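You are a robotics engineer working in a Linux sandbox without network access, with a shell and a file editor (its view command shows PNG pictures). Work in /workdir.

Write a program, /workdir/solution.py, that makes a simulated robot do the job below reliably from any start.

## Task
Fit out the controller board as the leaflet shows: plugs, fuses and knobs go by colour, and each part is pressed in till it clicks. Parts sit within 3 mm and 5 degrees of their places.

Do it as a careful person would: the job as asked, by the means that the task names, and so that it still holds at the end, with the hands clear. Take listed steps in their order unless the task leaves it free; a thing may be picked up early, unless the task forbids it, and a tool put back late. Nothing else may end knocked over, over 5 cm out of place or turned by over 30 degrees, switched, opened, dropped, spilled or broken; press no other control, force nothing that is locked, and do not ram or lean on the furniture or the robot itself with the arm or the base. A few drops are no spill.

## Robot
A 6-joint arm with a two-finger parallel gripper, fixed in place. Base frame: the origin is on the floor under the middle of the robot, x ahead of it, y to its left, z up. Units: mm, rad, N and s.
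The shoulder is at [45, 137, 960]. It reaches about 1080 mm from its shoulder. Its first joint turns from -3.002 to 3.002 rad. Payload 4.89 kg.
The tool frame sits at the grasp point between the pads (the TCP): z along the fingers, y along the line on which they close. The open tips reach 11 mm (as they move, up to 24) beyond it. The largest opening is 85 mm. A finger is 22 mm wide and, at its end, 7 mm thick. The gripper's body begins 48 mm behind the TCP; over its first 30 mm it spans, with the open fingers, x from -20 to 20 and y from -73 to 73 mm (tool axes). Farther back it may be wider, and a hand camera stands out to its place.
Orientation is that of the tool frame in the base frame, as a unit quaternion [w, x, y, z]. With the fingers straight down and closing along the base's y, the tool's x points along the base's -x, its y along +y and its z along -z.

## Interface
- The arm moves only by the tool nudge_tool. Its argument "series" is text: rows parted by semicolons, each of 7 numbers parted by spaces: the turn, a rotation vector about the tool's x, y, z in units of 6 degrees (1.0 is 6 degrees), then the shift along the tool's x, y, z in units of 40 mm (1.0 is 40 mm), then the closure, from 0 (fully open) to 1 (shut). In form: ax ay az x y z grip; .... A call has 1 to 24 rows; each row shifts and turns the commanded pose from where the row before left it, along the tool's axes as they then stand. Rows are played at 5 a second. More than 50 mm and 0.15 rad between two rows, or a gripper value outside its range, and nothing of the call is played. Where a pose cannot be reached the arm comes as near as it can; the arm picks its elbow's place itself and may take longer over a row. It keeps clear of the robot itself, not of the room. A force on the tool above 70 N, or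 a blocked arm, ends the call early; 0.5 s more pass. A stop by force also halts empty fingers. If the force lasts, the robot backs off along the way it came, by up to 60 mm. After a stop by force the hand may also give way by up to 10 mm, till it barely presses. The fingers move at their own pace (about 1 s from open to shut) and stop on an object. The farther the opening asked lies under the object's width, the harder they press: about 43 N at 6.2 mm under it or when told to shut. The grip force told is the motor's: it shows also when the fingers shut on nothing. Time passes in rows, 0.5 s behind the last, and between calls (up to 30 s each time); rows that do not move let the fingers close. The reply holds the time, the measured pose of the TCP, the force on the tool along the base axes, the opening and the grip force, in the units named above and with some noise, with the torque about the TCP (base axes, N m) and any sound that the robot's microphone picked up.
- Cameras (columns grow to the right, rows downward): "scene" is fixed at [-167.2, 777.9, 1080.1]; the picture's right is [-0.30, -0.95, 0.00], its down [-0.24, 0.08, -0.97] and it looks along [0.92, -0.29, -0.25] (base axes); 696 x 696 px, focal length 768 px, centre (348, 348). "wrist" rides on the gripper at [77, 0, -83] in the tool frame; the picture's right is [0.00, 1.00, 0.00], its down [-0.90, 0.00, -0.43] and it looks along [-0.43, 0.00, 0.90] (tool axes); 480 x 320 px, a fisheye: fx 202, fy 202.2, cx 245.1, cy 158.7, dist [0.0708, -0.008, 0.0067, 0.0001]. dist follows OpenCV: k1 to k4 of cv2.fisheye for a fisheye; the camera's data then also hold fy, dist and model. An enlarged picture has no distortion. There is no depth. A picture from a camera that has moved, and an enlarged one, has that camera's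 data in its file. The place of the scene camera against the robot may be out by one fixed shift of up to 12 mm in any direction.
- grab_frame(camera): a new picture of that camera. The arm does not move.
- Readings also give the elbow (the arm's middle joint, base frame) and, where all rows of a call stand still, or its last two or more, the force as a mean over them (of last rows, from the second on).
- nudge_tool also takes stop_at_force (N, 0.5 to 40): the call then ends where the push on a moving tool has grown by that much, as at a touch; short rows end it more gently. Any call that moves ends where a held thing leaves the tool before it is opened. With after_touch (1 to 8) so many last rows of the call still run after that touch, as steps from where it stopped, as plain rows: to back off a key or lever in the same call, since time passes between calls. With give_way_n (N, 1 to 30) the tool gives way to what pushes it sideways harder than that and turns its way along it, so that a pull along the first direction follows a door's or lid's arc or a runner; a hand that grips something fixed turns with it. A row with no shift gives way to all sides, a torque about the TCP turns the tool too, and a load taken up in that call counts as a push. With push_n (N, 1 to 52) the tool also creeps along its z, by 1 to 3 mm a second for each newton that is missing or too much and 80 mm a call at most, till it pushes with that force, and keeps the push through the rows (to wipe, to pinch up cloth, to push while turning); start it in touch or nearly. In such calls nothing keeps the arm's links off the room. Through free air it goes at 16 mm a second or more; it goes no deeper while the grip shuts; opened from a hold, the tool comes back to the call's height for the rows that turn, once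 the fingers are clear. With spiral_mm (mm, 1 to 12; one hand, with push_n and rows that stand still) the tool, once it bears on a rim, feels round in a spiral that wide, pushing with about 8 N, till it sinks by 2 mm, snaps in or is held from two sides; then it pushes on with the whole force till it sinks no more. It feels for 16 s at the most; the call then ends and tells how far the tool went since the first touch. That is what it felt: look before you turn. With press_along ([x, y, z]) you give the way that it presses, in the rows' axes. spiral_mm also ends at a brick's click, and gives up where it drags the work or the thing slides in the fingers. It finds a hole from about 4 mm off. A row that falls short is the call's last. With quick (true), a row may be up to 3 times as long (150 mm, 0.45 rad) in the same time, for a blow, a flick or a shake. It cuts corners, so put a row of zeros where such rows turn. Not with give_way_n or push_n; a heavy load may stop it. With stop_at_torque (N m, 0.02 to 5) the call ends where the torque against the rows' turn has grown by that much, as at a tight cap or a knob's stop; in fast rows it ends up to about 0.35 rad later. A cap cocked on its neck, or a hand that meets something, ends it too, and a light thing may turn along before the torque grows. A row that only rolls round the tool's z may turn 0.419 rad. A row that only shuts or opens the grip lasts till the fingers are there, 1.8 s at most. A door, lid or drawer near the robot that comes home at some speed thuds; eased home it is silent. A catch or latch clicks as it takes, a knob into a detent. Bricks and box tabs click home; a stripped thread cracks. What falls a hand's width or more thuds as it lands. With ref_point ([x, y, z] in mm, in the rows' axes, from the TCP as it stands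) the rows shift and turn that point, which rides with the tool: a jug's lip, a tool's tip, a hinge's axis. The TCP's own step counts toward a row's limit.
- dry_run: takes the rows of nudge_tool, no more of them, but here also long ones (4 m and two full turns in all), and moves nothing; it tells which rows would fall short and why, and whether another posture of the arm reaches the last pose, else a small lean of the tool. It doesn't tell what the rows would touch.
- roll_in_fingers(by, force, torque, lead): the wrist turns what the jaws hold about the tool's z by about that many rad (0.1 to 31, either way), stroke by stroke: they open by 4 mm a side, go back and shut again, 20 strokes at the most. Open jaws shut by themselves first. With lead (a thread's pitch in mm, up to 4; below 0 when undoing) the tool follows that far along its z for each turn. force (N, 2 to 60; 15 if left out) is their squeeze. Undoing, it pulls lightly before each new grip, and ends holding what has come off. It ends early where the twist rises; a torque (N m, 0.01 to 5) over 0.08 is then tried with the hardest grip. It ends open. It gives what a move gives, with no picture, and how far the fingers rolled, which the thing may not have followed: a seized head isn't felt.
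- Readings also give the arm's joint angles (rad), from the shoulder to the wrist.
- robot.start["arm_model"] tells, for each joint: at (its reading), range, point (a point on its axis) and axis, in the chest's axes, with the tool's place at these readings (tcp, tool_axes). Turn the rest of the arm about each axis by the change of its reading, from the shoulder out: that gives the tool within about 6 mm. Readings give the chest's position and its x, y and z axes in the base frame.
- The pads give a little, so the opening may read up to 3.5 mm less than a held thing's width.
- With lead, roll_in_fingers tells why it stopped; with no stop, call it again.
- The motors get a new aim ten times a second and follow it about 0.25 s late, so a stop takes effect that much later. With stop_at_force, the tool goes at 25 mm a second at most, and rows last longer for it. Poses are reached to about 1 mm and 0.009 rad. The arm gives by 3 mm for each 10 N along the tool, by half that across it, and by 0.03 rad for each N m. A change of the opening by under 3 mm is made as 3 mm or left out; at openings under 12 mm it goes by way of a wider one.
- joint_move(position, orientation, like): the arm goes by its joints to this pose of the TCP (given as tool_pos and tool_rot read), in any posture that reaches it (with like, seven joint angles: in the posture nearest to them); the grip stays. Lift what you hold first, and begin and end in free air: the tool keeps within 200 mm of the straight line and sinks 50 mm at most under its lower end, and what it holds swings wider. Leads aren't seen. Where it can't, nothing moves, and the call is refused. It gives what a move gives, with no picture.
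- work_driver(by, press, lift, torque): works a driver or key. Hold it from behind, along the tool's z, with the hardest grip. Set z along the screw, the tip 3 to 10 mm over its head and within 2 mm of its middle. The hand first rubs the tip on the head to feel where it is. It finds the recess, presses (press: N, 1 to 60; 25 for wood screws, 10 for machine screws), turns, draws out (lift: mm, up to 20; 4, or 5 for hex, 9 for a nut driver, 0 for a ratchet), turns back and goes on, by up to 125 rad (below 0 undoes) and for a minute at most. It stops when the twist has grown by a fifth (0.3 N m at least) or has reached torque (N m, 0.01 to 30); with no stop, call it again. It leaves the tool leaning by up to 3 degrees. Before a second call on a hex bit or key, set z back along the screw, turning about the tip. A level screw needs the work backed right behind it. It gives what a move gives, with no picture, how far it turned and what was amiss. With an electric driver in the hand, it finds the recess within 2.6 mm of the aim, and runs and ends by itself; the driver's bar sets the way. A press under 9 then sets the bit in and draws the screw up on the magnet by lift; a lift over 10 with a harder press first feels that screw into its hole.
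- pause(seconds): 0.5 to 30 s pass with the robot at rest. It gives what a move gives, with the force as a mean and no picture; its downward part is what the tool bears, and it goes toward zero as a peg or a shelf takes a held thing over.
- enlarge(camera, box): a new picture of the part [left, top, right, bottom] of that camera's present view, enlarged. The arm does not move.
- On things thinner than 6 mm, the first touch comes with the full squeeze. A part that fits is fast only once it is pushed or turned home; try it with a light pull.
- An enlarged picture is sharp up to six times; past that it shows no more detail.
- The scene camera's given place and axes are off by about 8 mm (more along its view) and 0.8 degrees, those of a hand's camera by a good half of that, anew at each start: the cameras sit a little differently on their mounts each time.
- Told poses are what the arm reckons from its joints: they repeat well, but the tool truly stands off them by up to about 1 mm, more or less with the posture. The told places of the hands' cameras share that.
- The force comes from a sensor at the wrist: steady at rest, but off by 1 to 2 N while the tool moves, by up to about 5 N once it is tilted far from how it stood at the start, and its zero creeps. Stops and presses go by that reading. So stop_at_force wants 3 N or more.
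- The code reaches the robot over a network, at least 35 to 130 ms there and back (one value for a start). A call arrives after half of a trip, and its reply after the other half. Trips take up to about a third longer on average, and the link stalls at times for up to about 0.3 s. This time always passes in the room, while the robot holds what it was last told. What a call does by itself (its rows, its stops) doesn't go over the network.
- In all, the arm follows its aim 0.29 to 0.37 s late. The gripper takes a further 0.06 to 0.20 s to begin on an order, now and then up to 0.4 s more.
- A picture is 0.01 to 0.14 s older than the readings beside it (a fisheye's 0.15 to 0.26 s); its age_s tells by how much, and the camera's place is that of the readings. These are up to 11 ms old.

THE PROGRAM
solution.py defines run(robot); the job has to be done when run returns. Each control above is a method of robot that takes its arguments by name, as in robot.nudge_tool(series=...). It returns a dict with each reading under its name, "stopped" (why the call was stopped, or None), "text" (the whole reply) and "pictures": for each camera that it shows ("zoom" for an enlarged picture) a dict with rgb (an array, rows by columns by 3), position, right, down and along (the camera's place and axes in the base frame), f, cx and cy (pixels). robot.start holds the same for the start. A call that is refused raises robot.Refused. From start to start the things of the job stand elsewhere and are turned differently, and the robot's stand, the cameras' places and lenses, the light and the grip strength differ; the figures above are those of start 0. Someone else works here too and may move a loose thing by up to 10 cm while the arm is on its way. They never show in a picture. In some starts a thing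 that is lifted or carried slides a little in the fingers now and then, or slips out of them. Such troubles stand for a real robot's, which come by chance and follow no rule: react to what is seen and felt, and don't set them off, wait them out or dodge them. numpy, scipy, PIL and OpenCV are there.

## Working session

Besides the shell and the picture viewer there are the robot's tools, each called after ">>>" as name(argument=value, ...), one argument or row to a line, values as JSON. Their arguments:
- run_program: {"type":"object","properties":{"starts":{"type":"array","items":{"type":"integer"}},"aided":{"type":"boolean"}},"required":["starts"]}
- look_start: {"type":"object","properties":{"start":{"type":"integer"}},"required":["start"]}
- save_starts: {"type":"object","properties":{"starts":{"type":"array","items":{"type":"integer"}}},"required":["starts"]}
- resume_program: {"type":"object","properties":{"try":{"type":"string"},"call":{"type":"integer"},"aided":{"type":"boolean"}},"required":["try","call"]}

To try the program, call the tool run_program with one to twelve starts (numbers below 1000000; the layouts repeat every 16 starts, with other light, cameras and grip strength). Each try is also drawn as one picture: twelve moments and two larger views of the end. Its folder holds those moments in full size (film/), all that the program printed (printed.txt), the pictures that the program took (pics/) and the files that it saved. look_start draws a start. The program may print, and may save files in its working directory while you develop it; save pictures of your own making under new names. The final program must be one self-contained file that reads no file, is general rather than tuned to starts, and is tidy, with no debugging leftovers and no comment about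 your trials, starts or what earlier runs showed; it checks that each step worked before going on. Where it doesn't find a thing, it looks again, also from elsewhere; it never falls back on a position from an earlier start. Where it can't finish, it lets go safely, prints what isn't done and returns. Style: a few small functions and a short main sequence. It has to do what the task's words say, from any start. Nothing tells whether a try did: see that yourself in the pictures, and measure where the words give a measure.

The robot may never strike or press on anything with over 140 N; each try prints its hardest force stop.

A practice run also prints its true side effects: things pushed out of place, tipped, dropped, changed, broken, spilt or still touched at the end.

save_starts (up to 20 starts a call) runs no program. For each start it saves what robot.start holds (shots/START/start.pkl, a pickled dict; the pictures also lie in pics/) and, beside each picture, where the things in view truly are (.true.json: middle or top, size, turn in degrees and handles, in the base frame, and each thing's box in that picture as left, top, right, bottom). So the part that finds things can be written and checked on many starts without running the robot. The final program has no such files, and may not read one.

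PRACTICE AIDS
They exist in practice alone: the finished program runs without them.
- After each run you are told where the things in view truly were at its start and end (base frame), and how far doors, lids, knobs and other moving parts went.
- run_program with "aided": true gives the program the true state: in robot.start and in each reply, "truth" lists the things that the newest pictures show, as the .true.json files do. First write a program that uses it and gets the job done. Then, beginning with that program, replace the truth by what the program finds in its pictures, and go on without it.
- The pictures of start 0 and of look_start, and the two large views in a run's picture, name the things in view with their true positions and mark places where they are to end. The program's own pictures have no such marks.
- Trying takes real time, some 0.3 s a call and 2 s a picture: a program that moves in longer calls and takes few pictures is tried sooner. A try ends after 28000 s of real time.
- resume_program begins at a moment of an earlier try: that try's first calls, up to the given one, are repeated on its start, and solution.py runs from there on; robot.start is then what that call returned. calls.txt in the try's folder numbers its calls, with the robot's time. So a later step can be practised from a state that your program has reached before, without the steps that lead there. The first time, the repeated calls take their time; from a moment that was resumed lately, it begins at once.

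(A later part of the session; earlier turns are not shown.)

>>> run_program(
  starts=[300,301,302,303,304,305,306,307,308,309,310,311],
  aided=true,
)

```text
start 300: the program ran to its end; ended at 1227 s after 557 calls; force stops 0; side effects: none; picture: runs/031_start300/film.png
truly, at the start (base frame, mm): green terminal plug middle [477.0, 673.0, 763.0], turned 24.0 degrees; orange terminal plug middle [590.0, 696.0, 757.0], turned 29.0 degrees; blue terminal plug middle [559.0, 590.0, 768.0], turned -45.0 degrees; grey terminal plug middle [613.0, 616.0, 757.0], turned 2.0 degrees; white relay middle [416.0, 611.0, 766.0], turned 21.0 degrees; white relay middle [537.0, 489.0, 766.0], turned -100.0 degrees; white relay middle [446.0, 503.0, 764.0], turned -119.0 degrees; red fuse middle [487.0, 525.0, 759.0], turned 116.0 degrees; blue fuse middle [490.0, 483.0, 767.0], turned -45.0 degrees; yellow fuse middle [372.0, 561.0, 759.0], turned -29.0 degrees; plug-in transformer middle [777.0, 305.0, 770.0], turned -170.0 degrees; purple driver card middle [850.0, 306.0, 765.0], turned -121.0 degrees; purple driver card middle [597.0, 309.0, 760.0], turned 158.0 degrees; red knob middle [835.0, 169.0, 764.0], turned -155.0 degrees; white knob middle [793.0, 238.0, 764.0], turned -98.0 degrees; blue knob middle [751.0, 160.0, 762.0], turned 177.0 degrees
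truly, at the end (base frame, mm): green terminal plug middle [634.0, 506.0, 784.0], turned 136.0 degrees; orange terminal plug middle [667.0, 473.0, 784.0], turned 135.0 degrees; blue terminal plug middle [702.0, 438.0, 784.0], turned -45.0 degrees; grey terminal plug middle [740.0, 400.0, 784.0], turned 136.0 degrees; white relay middle [596.0, 474.0, 787.0], turned 136.0 degrees; white relay middle [647.0, 423.0, 787.0], turned 136.0 degrees; white relay middle [622.0, 449.0, 787.0], turned 136.0 degrees; red fuse middle [557.0, 440.0, 783.0], turned 136.0 degrees; blue fuse middle [579.0, 418.0, 783.0], turned -45.0 degrees; yellow fuse middle [602.0, 395.0, 783.0], turned 137.0 degrees; plug-in transformer middle [675.0, 395.0, 787.0], turned 135.0 degrees; purple driver card middle [726.0, 371.0, 792.0], turned 135.0 degrees; purple driver card middle [701.0, 346.0, 792.0], turned 135.0 degrees; red knob middle [627.0, 366.0, 786.0], turned -149.0 degrees; white knob middle [653.0, 341.0, 786.0], turned -132.0 degrees; blue knob middle [678.0, 316.0, 786.0], turned 119.0 degrees
All parts are fitted.
1226.5 198.458398245 [0, 0, 0, 0, 0, 0, 0, 0, 0, 0, 0, 0, 0, 0, 0, 0] 1
tilts 16 [('white relay', 1)]

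start 301: the program ran to its end; ended at 1623 s after 702 calls; force stops 0; side effects: none; picture: runs/031_start301/film.png
truly, at the start (base frame, mm): green terminal plug middle [474.0, 700.0, 760.0], turned -53.0 degrees; orange terminal plug middle [573.0, 644.0, 760.0], turned 22.0 degrees; blue terminal plug middle [559.0, 590.0, 768.0], turned -45.0 degrees; grey terminal plug middle [613.0, 588.0, 763.0], turned -151.0 degrees; white relay middle [482.0, 582.0, 767.0], turned 111.0 degrees; white relay middle [492.0, 505.0, 764.0], turned -133.0 degrees; white relay middle [471.0, 452.0, 764.0], turned 145.0 degrees; red fuse middle [389.0, 505.0, 753.0], turned 75.0 degrees; blue fuse middle [511.0, 460.0, 759.0], turned 45.0 degrees; yellow fuse middle [368.0, 557.0, 759.0], turned 119.0 degrees; plug-in transformer middle [866.0, 173.0, 767.0], turned -139.0 degrees; purple driver card middle [834.0, 133.0, 761.0], turned -97.0 degrees; purple driver card middle [790.0, 328.0, 766.0], turned -149.0 degrees; red knob middle [798.0, 196.0, 764.0], turned -94.0 degrees; white knob middle [649.0, 253.0, 758.0], turned -103.0 degrees; blue knob middle [701.0, 196.0, 758.0], turned 107.0 degrees
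truly, at the end (base frame, mm): green terminal plug middle [634.0, 506.0, 784.0], turned 135.0 degrees; orange terminal plug middle [666.0, 473.0, 784.0], turned 135.0 degrees; blue terminal plug middle [702.0, 438.0, 784.0], turned -45.0 degrees; grey terminal plug middle [740.0, 400.0, 784.0], turned 135.0 degrees; white relay middle [647.0, 423.0, 787.0], turned 136.0 degrees; white relay middle [622.0, 449.0, 787.0], turned 135.0 degrees; white relay middle [596.0, 474.0, 787.0], turned 136.0 degrees; red fuse middle [557.0, 440.0, 783.0], turned 135.0 degrees; blue fuse middle [580.0, 417.0, 783.0], turned 135.0 degrees; yellow fuse middle [602.0, 395.0, 783.0], turned 135.0 degrees; plug-in transformer middle [675.0, 396.0, 787.0], turned 135.0 degrees; purple driver card middle [700.0, 346.0, 792.0], turned -45.0 degrees; purple driver card middle [726.0, 372.0, 792.0], turned 135.0 degrees; red knob middle [627.0, 367.0, 786.0], turned -92.0 degrees; white knob middle [653.0, 341.0, 786.0], turned -174.0 degrees; blue knob middle [678.0, 316.0, 786.0], turned 40.0 degrees
white relay: stopped in row 24: the held thing left the tool; the commanded pose is now the measured one
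red fuse: something is in the fingers' way
red fuse: something is in the fingers' way
red fuse: something is in the fingers' way
All parts are fitted.
1622.2 274.874264083 [0, 0, 0, 0, 0, 1, 0, 0, 0, 0, 4, 0, 0, 0, 0, 0] 5
tilts 16 [('white relay', 2)]

start 302: the program ran to its end; ended at 1783 s after 815 calls; force stops 0; side effects: none; picture: runs/031_start302/film.png
truly, at the start (base frame, mm): green terminal plug middle [455.0, 817.0, 763.0], turned -140.0 degrees; orange terminal plug middle [457.0, 762.0, 768.0], turned -45.0 degrees; blue terminal plug middle [488.0, 731.0, 768.0], turned -45.0 degrees; grey terminal plug middle [519.0, 700.0, 768.0], turned -45.0 degrees; white relay middle [294.0, 707.0, 764.0], turned 147.0 degrees; white relay middle [418.0, 757.0, 766.0], turned -26.0 degrees; white relay middle [529.0, 436.0, 758.0], turned 42.0 degrees; red fuse middle [374.0, 638.0, 759.0], turned 9.0 degrees; blue fuse middle [422.0, 544.0, 753.0], turned -45.0 degrees; yellow fuse middle [370.0, 688.0, 759.0], turned 62.0 degrees; plug-in transformer middle [877.0, 368.0, 765.0], turned 104.0 degrees; purple driver card middle [806.0, 336.0, 763.0], turned 39.0 degrees; purple driver card middle [749.0, 275.0, 763.0], turned -159.0 degrees; red knob middle [703.0, 290.0, 764.0], turned 53.0 degrees; white knob middle [636.0, 387.0, 764.0], turned -48.0 degrees; blue knob middle [618.0, 346.0, 758.0], turned -101.0 degrees
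truly, at the end (base frame, mm): green terminal plug middle [563.0, 648.0, 784.0], turned 135.0 degrees; orange terminal plug middle [596.0, 616.0, 784.0], turned -45.0 degrees; blue terminal plug middle [631.0, 580.0, 784.0], turned 135.0 degrees; grey terminal plug middle [670.0, 542.0, 784.0], turned -45.0 degrees; white relay middle [577.0, 565.0, 787.0], turned 135.0 degrees; white relay middle [551.0, 591.0, 787.0], turned -45.0 degrees; white relay middle [526.0, 616.0, 787.0], turned 135.0 degrees; red fuse middle [487.0, 582.0, 783.0], turned 135.0 degrees; blue fuse middle [509.0, 560.0, 783.0], turned 135.0 degrees; yellow fuse middle [532.0, 537.0, 783.0], turned 135.0 degrees; plug-in transformer middle [604.0, 538.0, 787.0], turned 135.0 degrees; purple driver card middle [655.0, 514.0, 792.0], turned 135.0 degrees; purple driver card middle [630.0, 488.0, 792.0], turned 135.0 degrees; red knob middle [557.0, 509.0, 786.0], turned 43.0 degrees; white knob middle [583.0, 483.0, 786.0], turned -98.0 degrees; blue knob middle [608.0, 458.0, 786.0], turned -155.0 degrees
white relay: stopped in row 7: the held thing left the tool; the commanded pose is now the measured one
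yellow fuse: stopped in row 11: the held thing left the tool; the commanded pose is now the measured one
yellow fuse: stopped in row 24: the held thing left the tool; the commanded pose is now the measured one
All parts are fitted.
1782.9 269.356526218 [0, 0, 0, 0, 0, 0, 1, 0, 0, 0, 0, 0, 2, 0, 0, 0] 4
tilts 16 [('white relay', 2)]

start 303: the program ran to its end; ended at 1238 s after 579 calls; force stops 0; side effects: none; picture: runs/031_start303/film.png
truly, at the start (base frame, mm): green terminal plug middle [534.0, 748.0, 761.0], turned 100.0 degrees; orange terminal plug middle [568.0, 701.0, 763.0], turned 9.0 degrees; blue terminal plug middle [621.0, 719.0, 757.0], turned -129.0 degrees; grey terminal plug middle [589.0, 630.0, 768.0], turned -45.0 degrees; white relay middle [338.0, 631.0, 758.0], turned 5.0 degrees; white relay middle [400.0, 706.0, 761.0], turned -3.0 degrees; white relay middle [486.0, 616.0, 767.0], turned -12.0 degrees; red fuse middle [432.0, 585.0, 759.0], turned -65.0 degrees; blue fuse middle [467.0, 540.0, 759.0], turned 107.0 degrees; yellow fuse middle [397.0, 653.0, 759.0], turned -57.0 degrees; plug-in transformer middle [906.0, 299.0, 770.0], turned -86.0 degrees; purple driver card middle [859.0, 214.0, 757.0], turned 3.0 degrees; purple driver card middle [592.0, 384.0, 761.0], turned -74.0 degrees; red knob middle [779.0, 239.0, 764.0], turned 150.0 degrees; white knob middle [725.0, 297.0, 764.0], turned 104.0 degrees; blue knob middle [767.0, 287.0, 764.0], turned -45.0 degrees
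truly, at the end (base frame, mm): green terminal plug middle [634.0, 577.0, 784.0], turned 135.0 degrees; orange terminal plug middle [666.0, 545.0, 784.0], turned 136.0 degrees; blue terminal plug middle [702.0, 509.0, 784.0], turned 135.0 degrees; grey terminal plug middle [740.0, 471.0, 784.0], turned -45.0 degrees; white relay middle [622.0, 520.0, 787.0], turned 136.0 degrees; white relay middle [596.0, 545.0, 787.0], turned 136.0 degrees; white relay middle [647.0, 494.0, 787.0], turned 135.0 degrees; red fuse middle [557.0, 511.0, 783.0], turned 135.0 degrees; blue fuse middle [579.0, 489.0, 783.0], turned 135.0 degrees; yellow fuse middle [602.0, 466.0, 783.0], turned 135.0 degrees; plug-in transformer middle [675.0, 467.0, 787.0], turned -45.0 degrees; purple driver card middle [726.0, 443.0, 792.0], turned 136.0 degrees; purple driver card middle [700.0, 417.0, 792.0], turned 135.0 degrees; red knob middle [627.0, 438.0, 786.0], turned 155.0 degrees; white knob middle [653.0, 412.0, 786.0], turned 98.0 degrees; blue knob middle [678.0, 387.0, 786.0], turned -35.0 degrees
green plug: stopped in row 22: the held thing left the tool; the commanded pose is now the measured one
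All parts are fitted.
1238.3 215.162753515 [1, 0, 0, 0, 0, 0, 0, 0, 0, 0, 0, 0, 0, 0, 0, 0] 2
tilts 16 []

start 304: the program ran to its end; ended at 1651 s after 739 calls; force stops 0; side effects: none; picture: runs/031_start304/film.png
truly, at the start (base frame, mm): green terminal plug middle [547.0, 813.0, 758.0], turned 94.0 degrees; orange terminal plug middle [562.0, 752.0, 763.0], turned -30.0 degrees; blue terminal plug middle [641.0, 721.0, 758.0], turned -62.0 degrees; grey terminal plug middle [625.0, 665.0, 768.0], turned -45.0 degrees; white relay middle [457.0, 608.0, 764.0], turned 94.0 degrees; white relay middle [505.0, 645.0, 764.0], turned 175.0 degrees; white relay middle [692.0, 678.0, 758.0], turned -96.0 degrees; red fuse middle [479.0, 566.0, 753.0], turned -141.0 degrees; blue fuse middle [505.0, 559.0, 759.0], turned 27.0 degrees; yellow fuse middle [360.0, 672.0, 753.0], turned 120.0 degrees; plug-in transformer middle [642.0, 392.0, 765.0], turned 66.0 degrees; purple driver card middle [817.0, 404.0, 763.0], turned 48.0 degrees; purple driver card middle [886.0, 277.0, 763.0], turned 94.0 degrees; red knob middle [846.0, 247.0, 764.0], turned -31.0 degrees; white knob middle [757.0, 355.0, 764.0], turned -45.0 degrees; blue knob middle [794.0, 242.0, 758.0], turned 23.0 degrees
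truly, at the end (base frame, mm): green terminal plug middle [669.0, 612.0, 784.0], turned 135.0 degrees; orange terminal plug middle [702.0, 580.0, 784.0], turned 135.0 degrees; blue terminal plug middle [737.0, 544.0, 784.0], turned 135.0 degrees; grey terminal plug middle [775.0, 506.0, 784.0], turned -45.0 degrees; white relay middle [632.0, 580.0, 787.0], turned 135.0 degrees; white relay middle [683.0, 529.0, 787.0], turned 135.0 degrees; white relay middle [657.0, 555.0, 787.0], turned 135.0 degrees; red fuse middle [592.0, 546.0, 783.0], turned 135.0 degrees; blue fuse middle [615.0, 524.0, 783.0], turned 135.0 degrees; yellow fuse middle [637.0, 501.0, 783.0], turned 135.0 degrees; plug-in transformer middle [710.0, 502.0, 787.0], turned -45.0 degrees; purple driver card middle [735.0, 452.0, 792.0], turned 136.0 degrees; purple driver card middle [761.0, 477.0, 792.0], turned 135.0 degrees; red knob middle [663.0, 473.0, 786.0], turned -19.0 degrees; white knob middle [688.0, 447.0, 786.0], turned -60.0 degrees; blue knob middle [714.0, 422.0, 786.0], turned -48.0 degrees
All parts are fitted.
1651.0 227.002889503 [0, 0, 0, 0, 0, 0, 0, 0, 0, 0, 0, 0, 0, 0, 0, 0] 1
tilts 16 []

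start 305: the program ran to its end; ended at 1532 s after 697 calls; force stops 0; side effects: none; picture: runs/031_start305/film.png
truly, at the start (base frame, mm): green terminal plug middle [533.0, 797.0, 763.0], turned 47.0 degrees; orange terminal plug middle [527.0, 762.0, 768.0], turned -45.0 degrees; blue terminal plug middle [558.0, 731.0, 768.0], turned -45.0 degrees; grey terminal plug middle [617.0, 748.0, 757.0], turned -51.0 degrees; white relay middle [457.0, 718.0, 767.0], turned -54.0 degrees; white relay middle [353.0, 680.0, 758.0], turned 126.0 degrees; white relay middle [398.0, 731.0, 764.0], turned -68.0 degrees; red fuse middle [435.0, 601.0, 753.0], turned -165.0 degrees; blue fuse middle [485.0, 607.0, 759.0], turned 42.0 degrees; yellow fuse middle [408.0, 657.0, 759.0], turned -153.0 degrees; plug-in transformer middle [939.0, 375.0, 767.0], turned 11.0 degrees; purple driver card middle [746.0, 438.0, 763.0], turned 97.0 degrees; purple driver card middle [756.0, 275.0, 759.0], turned 93.0 degrees; red knob middle [838.0, 311.0, 764.0], turned -69.0 degrees; white knob middle [706.0, 376.0, 764.0], turned -169.0 degrees; blue knob middle [781.0, 352.0, 764.0], turned -55.0 degrees
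truly, at the end (base frame, mm): green terminal plug middle [634.0, 648.0, 784.0], turned 135.0 degrees; orange terminal plug middle [666.0, 615.0, 784.0], turned -45.0 degrees; blue terminal plug middle [701.0, 580.0, 784.0], turned -45.0 degrees; grey terminal plug middle [740.0, 542.0, 784.0], turned 135.0 degrees; white relay middle [647.0, 565.0, 787.0], turned 135.0 degrees; white relay middle [596.0, 616.0, 787.0], turned 134.0 degrees; white relay middle [621.0, 590.0, 787.0], turned 135.0 degrees; red fuse middle [556.0, 582.0, 783.0], turned 135.0 degrees; blue fuse middle [579.0, 560.0, 783.0], turned 135.0 degrees; yellow fuse middle [602.0, 536.0, 783.0], turned 135.0 degrees; plug-in transformer middle [674.0, 537.0, 787.0], turned -45.0 degrees; purple driver card middle [700.0, 488.0, 792.0], turned 135.0 degrees; purple driver card middle [725.0, 513.0, 792.0], turned 135.0 degrees; red knob middle [627.0, 508.0, 786.0], turned -110.0 degrees; white knob middle [653.0, 483.0, 786.0], turned 144.0 degrees; blue knob middle [678.0, 458.0, 786.0], turned -43.0 degrees
All parts are fitted.
1531.3 227.781129101 [0, 0, 0, 0, 0, 0, 0, 0, 0, 0, 0, 0, 0, 0, 0, 0] 1
tilts 16 []

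start 306: the program ran to its end; ended at 1495 s after 695 calls; force stops 0; side effects: none; picture: runs/031_start306/film.png
truly, at the start (base frame, mm): green terminal plug middle [478.0, 767.0, 757.0], turned -78.0 degrees; orange terminal plug middle [494.0, 643.0, 762.0], turned 83.0 degrees; blue terminal plug middle [536.0, 672.0, 757.0], turned -71.0 degrees; grey terminal plug middle [519.0, 559.0, 768.0], turned -45.0 degrees; white relay middle [469.0, 568.0, 764.0], turned -122.0 degrees; white relay middle [333.0, 489.0, 758.0], turned 66.0 degrees; white relay middle [366.0, 675.0, 758.0], turned 0.0 degrees; red fuse middle [380.0, 522.0, 767.0], turned -45.0 degrees; blue fuse middle [412.0, 530.0, 759.0], turned 20.0 degrees; yellow fuse middle [313.0, 570.0, 759.0], turned 123.0 degrees; plug-in transformer middle [711.0, 309.0, 772.0], turned -49.0 degrees; purple driver card middle [681.0, 172.0, 763.0], turned 30.0 degrees; purple driver card middle [607.0, 229.0, 760.0], turned -138.0 degrees; red knob middle [751.0, 212.0, 764.0], turned -72.0 degrees; white knob middle [658.0, 255.0, 764.0], turned -45.0 degrees; blue knob middle [632.0, 188.0, 760.0], turned -34.0 degrees
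truly, at the end (base frame, mm): green terminal plug middle [564.0, 506.0, 784.0], turned 135.0 degrees; orange terminal plug middle [596.0, 473.0, 784.0], turned 135.0 degrees; blue terminal plug middle [631.0, 438.0, 784.0], turned 135.0 degrees; grey terminal plug middle [669.0, 400.0, 784.0], turned -45.0 degrees; white relay middle [551.0, 448.0, 787.0], turned 136.0 degrees; white relay middle [577.0, 423.0, 787.0], turned 136.0 degrees; white relay middle [526.0, 474.0, 787.0], turned -46.0 degrees; red fuse middle [487.0, 440.0, 783.0], turned 135.0 degrees; blue fuse middle [509.0, 417.0, 783.0], turned 135.0 degrees; yellow fuse middle [532.0, 395.0, 783.0], turned 136.0 degrees; plug-in transformer middle [604.0, 396.0, 787.0], turned -45.0 degrees; purple driver card middle [656.0, 371.0, 792.0], turned 135.0 degrees; purple driver card middle [630.0, 346.0, 792.0], turned -45.0 degrees; red knob middle [557.0, 367.0, 786.0], turned -111.0 degrees; white knob middle [582.0, 341.0, 786.0], turned -28.0 degrees; blue knob middle [608.0, 316.0, 786.0], turned -146.0 degrees
white relay: stopped in row 24: the held thing left the tool; the commanded pose is now the measured one
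All parts are fitted.
1495.2 243.82378579 [0, 0, 0, 0, 0, 0, 1, 0, 0, 0, 0, 0, 0, 0, 0, 0] 3
tilts 16 [('white relay', 1), ('white relay', 1)]

start 307: the program ran to its end; ended at 1482 s after 643 calls; force stops 0; side effects: none; picture: runs/031_start307/film.png
truly, at the start (base frame, mm): green terminal plug middle [567.0, 652.0, 768.0], turned -45.0 degrees; orange terminal plug middle [598.0, 621.0, 768.0], turned -45.0 degrees; blue terminal plug middle [643.0, 625.0, 763.0], turned -128.0 degrees; grey terminal plug middle [660.0, 559.0, 768.0], turned -45.0 degrees; white relay middle [550.0, 443.0, 764.0], turned 172.0 degrees; white relay middle [529.0, 666.0, 764.0], turned -126.0 degrees; white relay middle [499.0, 501.0, 764.0], turned 37.0 degrees; red fuse middle [572.0, 536.0, 762.0], turned -27.0 degrees; blue fuse middle [557.0, 506.0, 759.0], turned -79.0 degrees; yellow fuse middle [508.0, 584.0, 759.0], turned -119.0 degrees; plug-in transformer middle [842.0, 272.0, 770.0], turned -32.0 degrees; purple driver card middle [906.0, 214.0, 764.0], turned -166.0 degrees; purple driver card middle [764.0, 243.0, 763.0], turned 89.0 degrees; red knob middle [869.0, 146.0, 764.0], turned 79.0 degrees; white knob middle [782.0, 192.0, 758.0], turned -90.0 degrees; blue knob middle [834.0, 182.0, 764.0], turned 9.0 degrees
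truly, at the end (base frame, mm): green terminal plug middle [705.0, 506.0, 784.0], turned -45.0 degrees; orange terminal plug middle [738.0, 474.0, 784.0], turned -45.0 degrees; blue terminal plug middle [773.0, 438.0, 784.0], turned 136.0 degrees; grey terminal plug middle [811.0, 400.0, 784.0], turned -45.0 degrees; white relay middle [693.0, 449.0, 787.0], turned 135.0 degrees; white relay middle [718.0, 423.0, 787.0], turned 136.0 degrees; white relay middle [667.0, 474.0, 787.0], turned 136.0 degrees; red fuse middle [628.0, 440.0, 783.0], turned 134.0 degrees; blue fuse middle [651.0, 417.0, 783.0], turned 135.0 degrees; yellow fuse middle [673.0, 395.0, 783.0], turned 135.0 degrees; plug-in transformer middle [746.0, 396.0, 787.0], turned -45.0 degrees; purple driver card middle [772.0, 346.0, 792.0], turned 135.0 degrees; purple driver card middle [797.0, 372.0, 792.0], turned 135.0 degrees; red knob middle [699.0, 367.0, 786.0], turned 69.0 degrees; white knob middle [724.0, 341.0, 786.0], turned -140.0 degrees; blue knob middle [750.0, 316.0, 786.0], turned -5.0 degrees
blue fuse: there is no way there
All parts are fitted.
1481.2 215.290782729 [0, 0, 0, 0, 0, 0, 0, 0, 0, 0, 0, 1, 0, 0, 0, 0] 1
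tilts 16 []

start 308: the program ran to its end; ended at 1317 s after 621 calls; force stops 0; side effects: none; picture: runs/031_start308/film.png
truly, at the start (base frame, mm): green terminal plug middle [489.0, 742.0, 757.0], turned 1.0 degrees; orange terminal plug middle [449.0, 679.0, 763.0], turned -126.0 degrees; blue terminal plug middle [452.0, 625.0, 768.0], turned -45.0 degrees; grey terminal plug middle [528.0, 676.0, 757.0], turned -150.0 degrees; white relay middle [332.0, 628.0, 767.0], turned -21.0 degrees; white relay middle [281.0, 584.0, 764.0], turned 130.0 degrees; white relay middle [398.0, 649.0, 764.0], turned -160.0 degrees; red fuse middle [365.0, 561.0, 759.0], turned 147.0 degrees; blue fuse middle [384.0, 518.0, 767.0], turned -45.0 degrees; yellow fuse middle [306.0, 596.0, 767.0], turned -45.0 degrees; plug-in transformer middle [650.0, 342.0, 770.0], turned -19.0 degrees; purple driver card middle [802.0, 277.0, 763.0], turned 136.0 degrees; purple driver card middle [447.0, 369.0, 757.0], turned 174.0 degrees; red knob middle [650.0, 202.0, 764.0], turned 39.0 degrees; white knob middle [609.0, 275.0, 764.0], turned 38.0 degrees; blue knob middle [660.0, 273.0, 764.0], turned 100.0 degrees
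truly, at the end (base frame, mm): green terminal plug middle [527.0, 541.0, 784.0], turned 135.0 degrees; orange terminal plug middle [560.0, 509.0, 784.0], turned 136.0 degrees; blue terminal plug middle [595.0, 473.0, 784.0], turned -45.0 degrees; grey terminal plug middle [633.0, 435.0, 784.0], turned 135.0 degrees; white relay middle [541.0, 459.0, 787.0], turned 135.0 degrees; white relay middle [515.0, 484.0, 787.0], turned -45.0 degrees; white relay middle [490.0, 510.0, 787.0], turned -45.0 degrees; red fuse middle [450.0, 476.0, 783.0], turned 135.0 degrees; blue fuse middle [473.0, 453.0, 783.0], turned 135.0 degrees; yellow fuse middle [496.0, 430.0, 783.0], turned 135.0 degrees; plug-in transformer middle [568.0, 431.0, 787.0], turned -45.0 degrees; purple driver card middle [619.0, 407.0, 792.0], turned 135.0 degrees; purple driver card middle [594.0, 382.0, 792.0], turned 135.0 degrees; red knob middle [521.0, 402.0, 786.0], turned 14.0 degrees; white knob middle [546.0, 377.0, 786.0], turned 41.0 degrees; blue knob middle [572.0, 351.0, 786.0], turned 114.0 degrees
All parts are fitted.
1317.3 219.928491767 [0, 0, 0, 0, 0, 0, 0, 0, 0, 0, 0, 0, 0, 0, 0, 0] 1
tilts 16 [('white relay', 1), ('white relay', 1)]

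start 309: the program ran to its end; ended at 1501 s after 661 calls; force stops 0; side effects: none; picture: runs/031_start309/film.png
truly, at the start (base frame, mm): green terminal plug middle [489.0, 793.0, 757.0], turned 162.0 degrees; orange terminal plug middle [607.0, 768.0, 757.0], turned -67.0 degrees; blue terminal plug middle [558.0, 661.0, 768.0], turned -45.0 degrees; grey terminal plug middle [608.0, 677.0, 761.0], turned 147.0 degrees; white relay middle [488.0, 649.0, 767.0], turned 18.0 degrees; white relay middle [569.0, 401.0, 761.0], turned 87.0 degrees; white relay middle [478.0, 691.0, 766.0], turned 152.0 degrees; red fuse middle [441.0, 616.0, 759.0], turned 102.0 degrees; blue fuse middle [467.0, 568.0, 759.0], turned 56.0 degrees; yellow fuse middle [350.0, 640.0, 757.0], turned -153.0 degrees; plug-in transformer middle [801.0, 182.0, 767.0], turned -44.0 degrees; purple driver card middle [884.0, 245.0, 761.0], turned 4.0 degrees; purple driver card middle [816.0, 431.0, 765.0], turned -128.0 degrees; red knob middle [838.0, 270.0, 764.0], turned 163.0 degrees; white knob middle [776.0, 292.0, 764.0], turned 66.0 degrees; blue knob middle [750.0, 221.0, 760.0], turned -30.0 degrees
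truly, at the end (base frame, mm): green terminal plug middle [633.0, 577.0, 784.0], turned 134.0 degrees; orange terminal plug middle [666.0, 544.0, 784.0], turned 135.0 degrees; blue terminal plug middle [701.0, 509.0, 784.0], turned -45.0 degrees; grey terminal plug middle [739.0, 471.0, 784.0], turned 135.0 degrees; white relay middle [647.0, 494.0, 787.0], turned 136.0 degrees; white relay middle [596.0, 545.0, 787.0], turned 135.0 degrees; white relay middle [621.0, 520.0, 787.0], turned 136.0 degrees; red fuse middle [556.0, 512.0, 783.0], turned 135.0 degrees; blue fuse middle [579.0, 489.0, 783.0], turned 135.0 degrees; yellow fuse middle [601.0, 466.0, 783.0], turned 135.0 degrees; plug-in transformer middle [674.0, 467.0, 787.0], turned -45.0 degrees; purple driver card middle [700.0, 417.0, 792.0], turned 135.0 degrees; purple driver card middle [725.0, 443.0, 792.0], turned 135.0 degrees; red knob middle [627.0, 438.0, 786.0], turned 158.0 degrees; white knob middle [652.0, 412.0, 786.0], turned 26.0 degrees; blue knob middle [678.0, 387.0, 786.0], turned -155.0 degrees
All parts are fitted.
1500.9 210.301041581 [0, 0, 0, 0, 0, 0, 0, 0, 0, 0, 0, 0, 0, 0, 0, 0] 1
tilts 16 [('white relay', 2)]

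start 310: the program ran to its end; ended at 1564 s after 714 calls; force stops 0; side effects: none; picture: runs/031_start310/film.png
truly, at the start (base frame, mm): green terminal plug middle [452.0, 906.0, 757.0], turned 60.0 degrees; orange terminal plug middle [477.0, 863.0, 757.0], turned -143.0 degrees; blue terminal plug middle [488.0, 731.0, 768.0], turned -45.0 degrees; grey terminal plug middle [545.0, 735.0, 762.0], turned 120.0 degrees; white relay middle [306.0, 662.0, 761.0], turned 160.0 degrees; white relay middle [457.0, 667.0, 767.0], turned 116.0 degrees; white relay middle [345.0, 621.0, 758.0], turned -116.0 degrees; red fuse middle [380.0, 663.0, 767.0], turned -45.0 degrees; blue fuse middle [401.0, 598.0, 759.0], turned -164.0 degrees; yellow fuse middle [296.0, 749.0, 753.0], turned 8.0 degrees; plug-in transformer middle [744.0, 465.0, 773.0], turned 150.0 degrees; purple driver card middle [737.0, 347.0, 763.0], turned 150.0 degrees; purple driver card middle [814.0, 352.0, 763.0], turned 134.0 degrees; red knob middle [755.0, 296.0, 764.0], turned -48.0 degrees; white knob middle [621.0, 351.0, 760.0], turned -25.0 degrees; blue knob middle [701.0, 397.0, 764.0], turned -82.0 degrees
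truly, at the end (base frame, mm): green terminal plug middle [563.0, 648.0, 784.0], turned 134.0 degrees; orange terminal plug middle [596.0, 615.0, 784.0], turned 136.0 degrees; blue terminal plug middle [631.0, 580.0, 784.0], turned -45.0 degrees; grey terminal plug middle [670.0, 541.0, 784.0], turned 135.0 degrees; white relay middle [526.0, 616.0, 787.0], turned 135.0 degrees; white relay middle [577.0, 565.0, 787.0], turned 135.0 degrees; white relay middle [551.0, 590.0, 787.0], turned 136.0 degrees; red fuse middle [487.0, 582.0, 783.0], turned 135.0 degrees; blue fuse middle [508.0, 560.0, 783.0], turned 135.0 degrees; yellow fuse middle [532.0, 536.0, 783.0], turned 135.0 degrees; plug-in transformer middle [604.0, 537.0, 787.0], turned 135.0 degrees; purple driver card middle [630.0, 488.0, 792.0], turned 135.0 degrees; purple driver card middle [655.0, 514.0, 792.0], turned 135.0 degrees; red knob middle [557.0, 508.0, 786.0], turned -51.0 degrees; white knob middle [582.0, 483.0, 786.0], turned -180.0 degrees; blue knob middle [608.0, 458.0, 786.0], turned -128.0 degrees
yellow fuse: the grip missed
All parts are fitted.
1563.5 226.753327509 [0, 0, 0, 0, 0, 0, 0, 0, 0, 0, 0, 0, 1, 0, 0, 0] 1
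tilts 16 []

start 311: the program ran to its end; ended at 1629 s after 724 calls; force stops 0; side effects: none; picture: runs/031_start311/film.png
truly, at the start (base frame, mm): green terminal plug middle [537.0, 672.0, 763.0], turned -33.0 degrees; orange terminal plug middle [598.0, 621.0, 768.0], turned -45.0 degrees; blue terminal plug middle [678.0, 618.0, 757.0], turned -102.0 degrees; grey terminal plug middle [660.0, 559.0, 768.0], turned -45.0 degrees; white relay middle [608.0, 372.0, 762.0], turned 114.0 degrees; white relay middle [570.0, 527.0, 767.0], turned -152.0 degrees; white relay middle [730.0, 573.0, 758.0], turned -25.0 degrees; red fuse middle [528.0, 467.0, 759.0], turned 177.0 degrees; blue fuse middle [560.0, 411.0, 753.0], turned 125.0 degrees; yellow fuse middle [423.0, 590.0, 753.0], turned 52.0 degrees; plug-in transformer middle [920.0, 323.0, 772.0], turned 39.0 degrees; purple driver card middle [963.0, 205.0, 763.0], turned 33.0 degrees; purple driver card middle [1014.0, 229.0, 760.0], turned -28.0 degrees; red knob middle [898.0, 154.0, 764.0], turned -81.0 degrees; white knob middle [751.0, 221.0, 758.0], turned 34.0 degrees; blue knob middle [869.0, 241.0, 764.0], turned -140.0 degrees
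truly, at the end (base frame, mm): green terminal plug middle [705.0, 506.0, 784.0], turned 135.0 degrees; orange terminal plug middle [737.0, 473.0, 784.0], turned -45.0 degrees; blue terminal plug middle [773.0, 438.0, 784.0], turned 135.0 degrees; grey terminal plug middle [811.0, 400.0, 784.0], turned -45.0 degrees; white relay middle [667.0, 474.0, 787.0], turned 135.0 degrees; white relay middle [693.0, 449.0, 787.0], turned 135.0 degrees; white relay middle [718.0, 423.0, 787.0], turned 135.0 degrees; red fuse middle [628.0, 440.0, 783.0], turned 135.0 degrees; blue fuse middle [650.0, 417.0, 783.0], turned 135.0 degrees; yellow fuse middle [673.0, 394.0, 783.0], turned 135.0 degrees; plug-in transformer middle [746.0, 396.0, 787.0], turned 135.0 degrees; purple driver card middle [797.0, 371.0, 792.0], turned 135.0 degrees; purple driver card middle [771.0, 346.0, 792.0], turned 135.0 degrees; red knob middle [698.0, 367.0, 786.0], turned -128.0 degrees; white knob middle [724.0, 341.0, 786.0], turned -31.0 degrees; blue knob middle [749.0, 316.0, 786.0], turned -136.0 degrees
green plug: the part was lost over its socket
copper transformer: stopped in row 5: the held thing left the tool; the commanded pose is now the measured one
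All parts are fitted.
1628.6 249.702118415 [1, 0, 0, 0, 1, 0, 0, 0, 0, 0, 0, 0, 0, 0, 0, 0] 3
tilts 16 []
```

```bash
cd /workdir; grep -n -B14 -A22 "TROUBLE blue fuse" runs/031_start307/log.txt | cut -c1-190; echo ------; grep -n -B14 -A10 "TROUBLE green plug" runs/031_start311/log.txt | cut -c1-190; grep -nE "dev|note\(|keep\(|trace\(|fussy|open\(|truth|time\." solution.py; python3 -m pyflakes solution.py 2>&1 | head
```

```text
583-1080.2       . 6  [-55.87 -61.32  78.13] F [-3.04 -0.35  3.  ] w 19.2  
584-1080.2 in hand [0.49, 0.98] [-0.01  8.31 -1.58 -0.85 -0.01 -0.09]
585-1080.2       keep 73 hand
586-1080.2 board 0.75 [0.06 0.4  0.02]
587-1080.2       keep 74 board
588-1086.2       . 22 {'stop_at_force': 4} [-55.33 -53.89  55.73] F [-0.99 -0.99  2.9 ] w 19.2  
589-1086.2 touch [ 0.63 -0.76 -2.2 ]
590-1088.8       . 9 {'stop_at_force': 24} [-55.47 -54.31  54.63] F [-3.54 -3.11 25.6 ] w 19.2  
591-1088.8 pressed [ 0.49 -1.19 -3.3 ] 0
592-1091.2       . 8  [-56.03 -52.89  68.93] F [-3.39 -0.85  2.5 ] w 19.2  
593-1091.2 in hand [0.66, 1.0] [-0.    2.59  9.04  0.57 -0.   -0.03]
594-1091.2       keep 75 hand
595-1091.2    raised at travel < hover < insert < handle < advance
596-1091.2       keep 76 noway
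597:1091.2 TROUBLE blue fuse there is no way there
598-1097.5       . 29  [ -13.02 -144.06   75.93] F [-2.83 -0.28  3.2 ] w 19.2  
599-1099.3       . 29  [ -13.02 -146.04   53.13] F [-3.18 -0.78  4.3 ] w 19.2  
600-1102.1       . 10 {'stop_at_force': 4} [ -12.31 -145.05   31.63] F [-4.1  -0.28  3.7 ] w 19.2  
601-1104.4       . 9 {'stop_at_force': 3} [ -11.61 -144.77   25.23] F [-3.25 -0.28  4.4 ] w 19.2 stopped in row 8: the force on the tool changed by as much as was aske 
602-1105.6       . 1  [ -11.61 -144.77   25.13] F [-2.9  -0.49  3.1 ] w 24.0  
603-1107.2       . 4  [ -11.61 -144.63   55.23] F [-3.39 -0.28  3.3 ] w 24.0  
604-1108.6       . 3  [ -11.39 -144.7    94.33] F [-3.39 -0.42  3.6 ] w 24.0  
605-1108.6 clear 69.641242470088
606-1110.5       . 1  [ -11.46 -144.91   94.63] F [-3.25 -0.28  2.8 ] w 85.1  
607-1113.9       . 13  [ -42.   -118.73   79.93] F [-1.13  0.14  2.6 ] w 85.1  
608-1118.3       . 17  [  -8.9  -105.32   82.73] F [-0.21 -0.92  0.3 ] w 85.1  
609-1123.8       . 23  [ -59.25 -121.55   69.93] F [-0.42  0.42  3.5 ] w 85.1  
610-1123.8       keep 77 inspect0
611-1123.8 inspect blue fuse [ -12. -127.    2.] 736 0.86 [ 0.41  0.47 -0.34  0.03 -0.    0.01]
612-1123.8       keep 78 inspect
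613-1123.8 move blue fuse (1.89, True, 19, array([-56., -46.,  24.]), [41, 50], 0.8)
614-1127.5       . 1  [ -59.18 -121.62   69.93] F [-0.35  0.64  3.1 ] w 26.2  
615-1133.1       . 34  [ -20.3  -139.6   100.73] F [-2.83 -0.56  2.4 ] w 26.2  
616-1135.8       . 34  [ -12.24 -142.86   53.93] F [-2.97 -0.56  3.2 ] w 26.2  
617-1135.8 before 0.97 [-0.53 -0.04  0.18]
618-1135.8       keep 79 before
619-1138.0       . 6 {'stop_at_force': 6} [ -11.46 -143.5    38.53] F [-3.11 -0.56  3.5 ] w 26.2  
------
67- 161.2       . 8 {'stop_at_force': 5} [-311.55   36.84   32.4 ] F [ 1.77  2.76 -3.9 ] w 23.2  
68- 162.6       . 1  [-311.55   36.84   32.5 ] F [ 1.84  2.69 -3.7 ] w 15.9  
69- 162.6 gripped 15.9 [ 0.4  -0.01  0.6  -0.01 -0.    0.  ]
70- 164.0       . 3  [-311.69   36.7    48.  ] F [ 2.26  2.69 -4.2 ] w 15.9  
71- 169.7       . 32  [-109.74   36.79   81.6 ] F [ 1.48  2.33 -3.5 ] w 15.9  
72- 172.1       . 32  [-80.39  35.6   75.4 ] F [ 1.91  2.05 -3.5 ] w 15.9  
73- 172.1 in hand [0.71] [ 0.39 -0.47  0.38  0.11  0.01  0.  ]
74- 172.1       keep 4 hand
75- 172.1 board 0.8 [ 0.09 -0.03  0.09]
76- 172.1       keep 5 board
77- 174.1       . 21 {'stop_at_force': 4} [-79.66  34.97  64.3 ] F [ 1.7   2.12 -3.9 ] w 0.0 stopped in row 7: the held thing left the tool; the commanded pose is  
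78- 174.1 touch [-0.1   0.47 11.71]
79- 175.8       . 5  [-79.8   35.11  74.5 ] F [ 1.63  1.63 -3.9 ] w 0.0  
80- 175.8    raised at insert < handle < advance < fit < run
81: 175.8 TROUBLE green plug the part was lost over its socket
82- 177.2       . 1  [-79.8   35.11  74.5 ] F [ 1.63  1.91 -3.9 ] w 20.8  
83- 178.6       . 3  [-79.94  34.97  95.5 ] F [ 1.7  1.7 -3.7] w 20.8  
84- 178.6 clear 70.15170828292875
85- 180.5       . 1  [-79.94  34.97  95.5 ] F [ 1.77  1.91 -3.8 ] w 85.2  
86- 183.5       . 11  [-144.92 -145.37  177.2 ] F [ 0.35  0.35 -1.3 ] w 85.2  
87- 186.1       . 8  [ -44.29 -152.04  173.4 ] F [ 0.78 -0.35 -1.5 ] w 85.2  
88- 188.8       . 9  [ 22.62 -36.54 173.9 ] F [ 0.78 -0.21 -1.4 ] w 85.2  
89- 191.5       . 8  [-76.24 -29.94 177.2 ] F [ 0.92  0.07 -0.7 ] w 85.2  
90- 194.3       . 9  [-194.11  -36.99  175.4 ] F [ 0.71  0.   -1.1 ] w 85.2  
91- 197.0       . 9  [-246.27   75.77  178.3 ] F [ 0.57  0.57 -0.6 ] w 85.2  
445:def in_the_open(points):
456:    exposed = shape.exposed * in_the_open(points)
457:    skins = [(colour, skin.astype(np.float32), in_the_open(moved(poses, skin[:, :3]))) for colour, skin in shape.skins]
491:    shape = part.shape.with_edges(in_the_open(moved(T, part.shape.points)))
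1226:    shape = part.shape.with_edges(in_the_open(moved(part.seat, part.shape.points)))
python3.13: No module named pyflakes
```

```bash
cd /workdir; cp solution.py dev/solution_v11.py; rm -rf dev/src_v11; cp -r dev/src dev/src_v11; diff dev/solution_v10.py solution.py
```

```text
260c260
<     CORNER, CELLS = np.float32([-520, -260]), np.array([2000, 1200])
---
>     CORNER, CELLS, UNIT = np.float32([-520, -260]), np.array([2000, 1200]), np.float32(0.01)
263c263
<         heights = np.zeros(self.CELLS[::-1], np.float32)
---
>         heights = np.zeros(self.CELLS[::-1], np.uint16)
273,275c273,277
<             np.maximum(patch, np.where(top >= bottom, top, 0), out=patch)
<         discs = [cv2.getStructuringElement(cv2.MORPH_ELLIPSE, (round(margin * 2) * 2 + 1,) * 2) for margin in margins]
<         self.layers = cv2.merge([cv2.dilate(heights, disc) for disc in discs])
---
>             patch[:] = np.maximum(patch, np.where(top >= bottom, top / self.UNIT + 0.5, 0))
>         self.layers = np.empty((*heights.shape, len(margins)), np.uint16)
>         for layer, margin in enumerate(margins):
>             disc = cv2.getStructuringElement(cv2.MORPH_ELLIPSE, (round(margin * 2) * 2 + 1,) * 2)
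>             self.layers[..., layer] = cv2.dilate(heights, disc)
281c283
<         return heights.reshape(*points.shape[:-1], -1)
---
>         return heights.reshape(*points.shape[:-1], -1) * self.UNIT
285c287
<         gaps = [np.zeros((0, *self.layers.shape[2:]))]
---
>         gaps = [np.zeros((0, self.layers.shape[2]))]
326c328
<     @functools.lru_cache(10)
---
>     @functools.lru_cache(8)
336c338
<     @functools.lru_cache(40)
---
>     @functools.lru_cache(16)
343c345
<     @functools.lru_cache(12)
---
>     @functools.lru_cache(9)
1213,1214c1215,1217
< def see_height(cell, part):
<     """How far a part stands over its seat, by a picture from the side, and the share of its outline that shows."""
---
> def see_stand(cell, part):
>     """By a picture from the side: how far a part stands over its seat, by how many degrees it leans, and the share
>     of its outline that shows."""
1219,1222c1222,1228
<     view.cover(part.shape.solids, seen)
<     off = (seen - part.seat)[:3, 3] - board_offset(cell, part, view)[0]
<     sight = view.pose[:3, 3] - part.middle
<     return off[2] - sight[2] * (off[:2] @ sight[:2]) / (sight[:2] @ sight[:2]), share
---
>     around = copy.deepcopy(view)
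>     around.cover(part.shape.solids, seen)
>     seat = shift(*board_offset(cell, part, around)[0]) @ part.seat
>     off, sight = (seen - seat)[:3, 3], view.pose[:3, 3] - part.middle
>     shape = part.shape.with_edges(in_the_open(moved(part.seat, part.shape.points)))
>     x, _ = fit_edges(shape, [view], lambda x, view: inv(view.pose) @ seat @ step(x), (0.3, 0.3, 0.5, 0.04, 0.04, 0.02))
>     return off[2] - sight[2] * (off[:2] @ sight[:2]) / (sight[:2] @ sight[:2]), np.degrees(norm(x[3:5])), share
1362c1368
<     """Counts a part as done if it shows no higher than its seat, or if it has twice borne a full press on top."""
---
>     """Counts a part as done if it shows upright and right down, or if it has twice borne a full press on top."""
1365,1366c1371,1373
<     height, share = see_height(cell, part)
<     part.pose, part.done = raised(part.seat, height), (height < 0.9 and share > 0.45) or part.presses > 1
---
>     height, lean, share = see_stand(cell, part)
>     part.pose = raised(part.seat, height)
>     part.done = (height < 0.9 and lean < 3 and share > 0.45) or part.presses > 1
```

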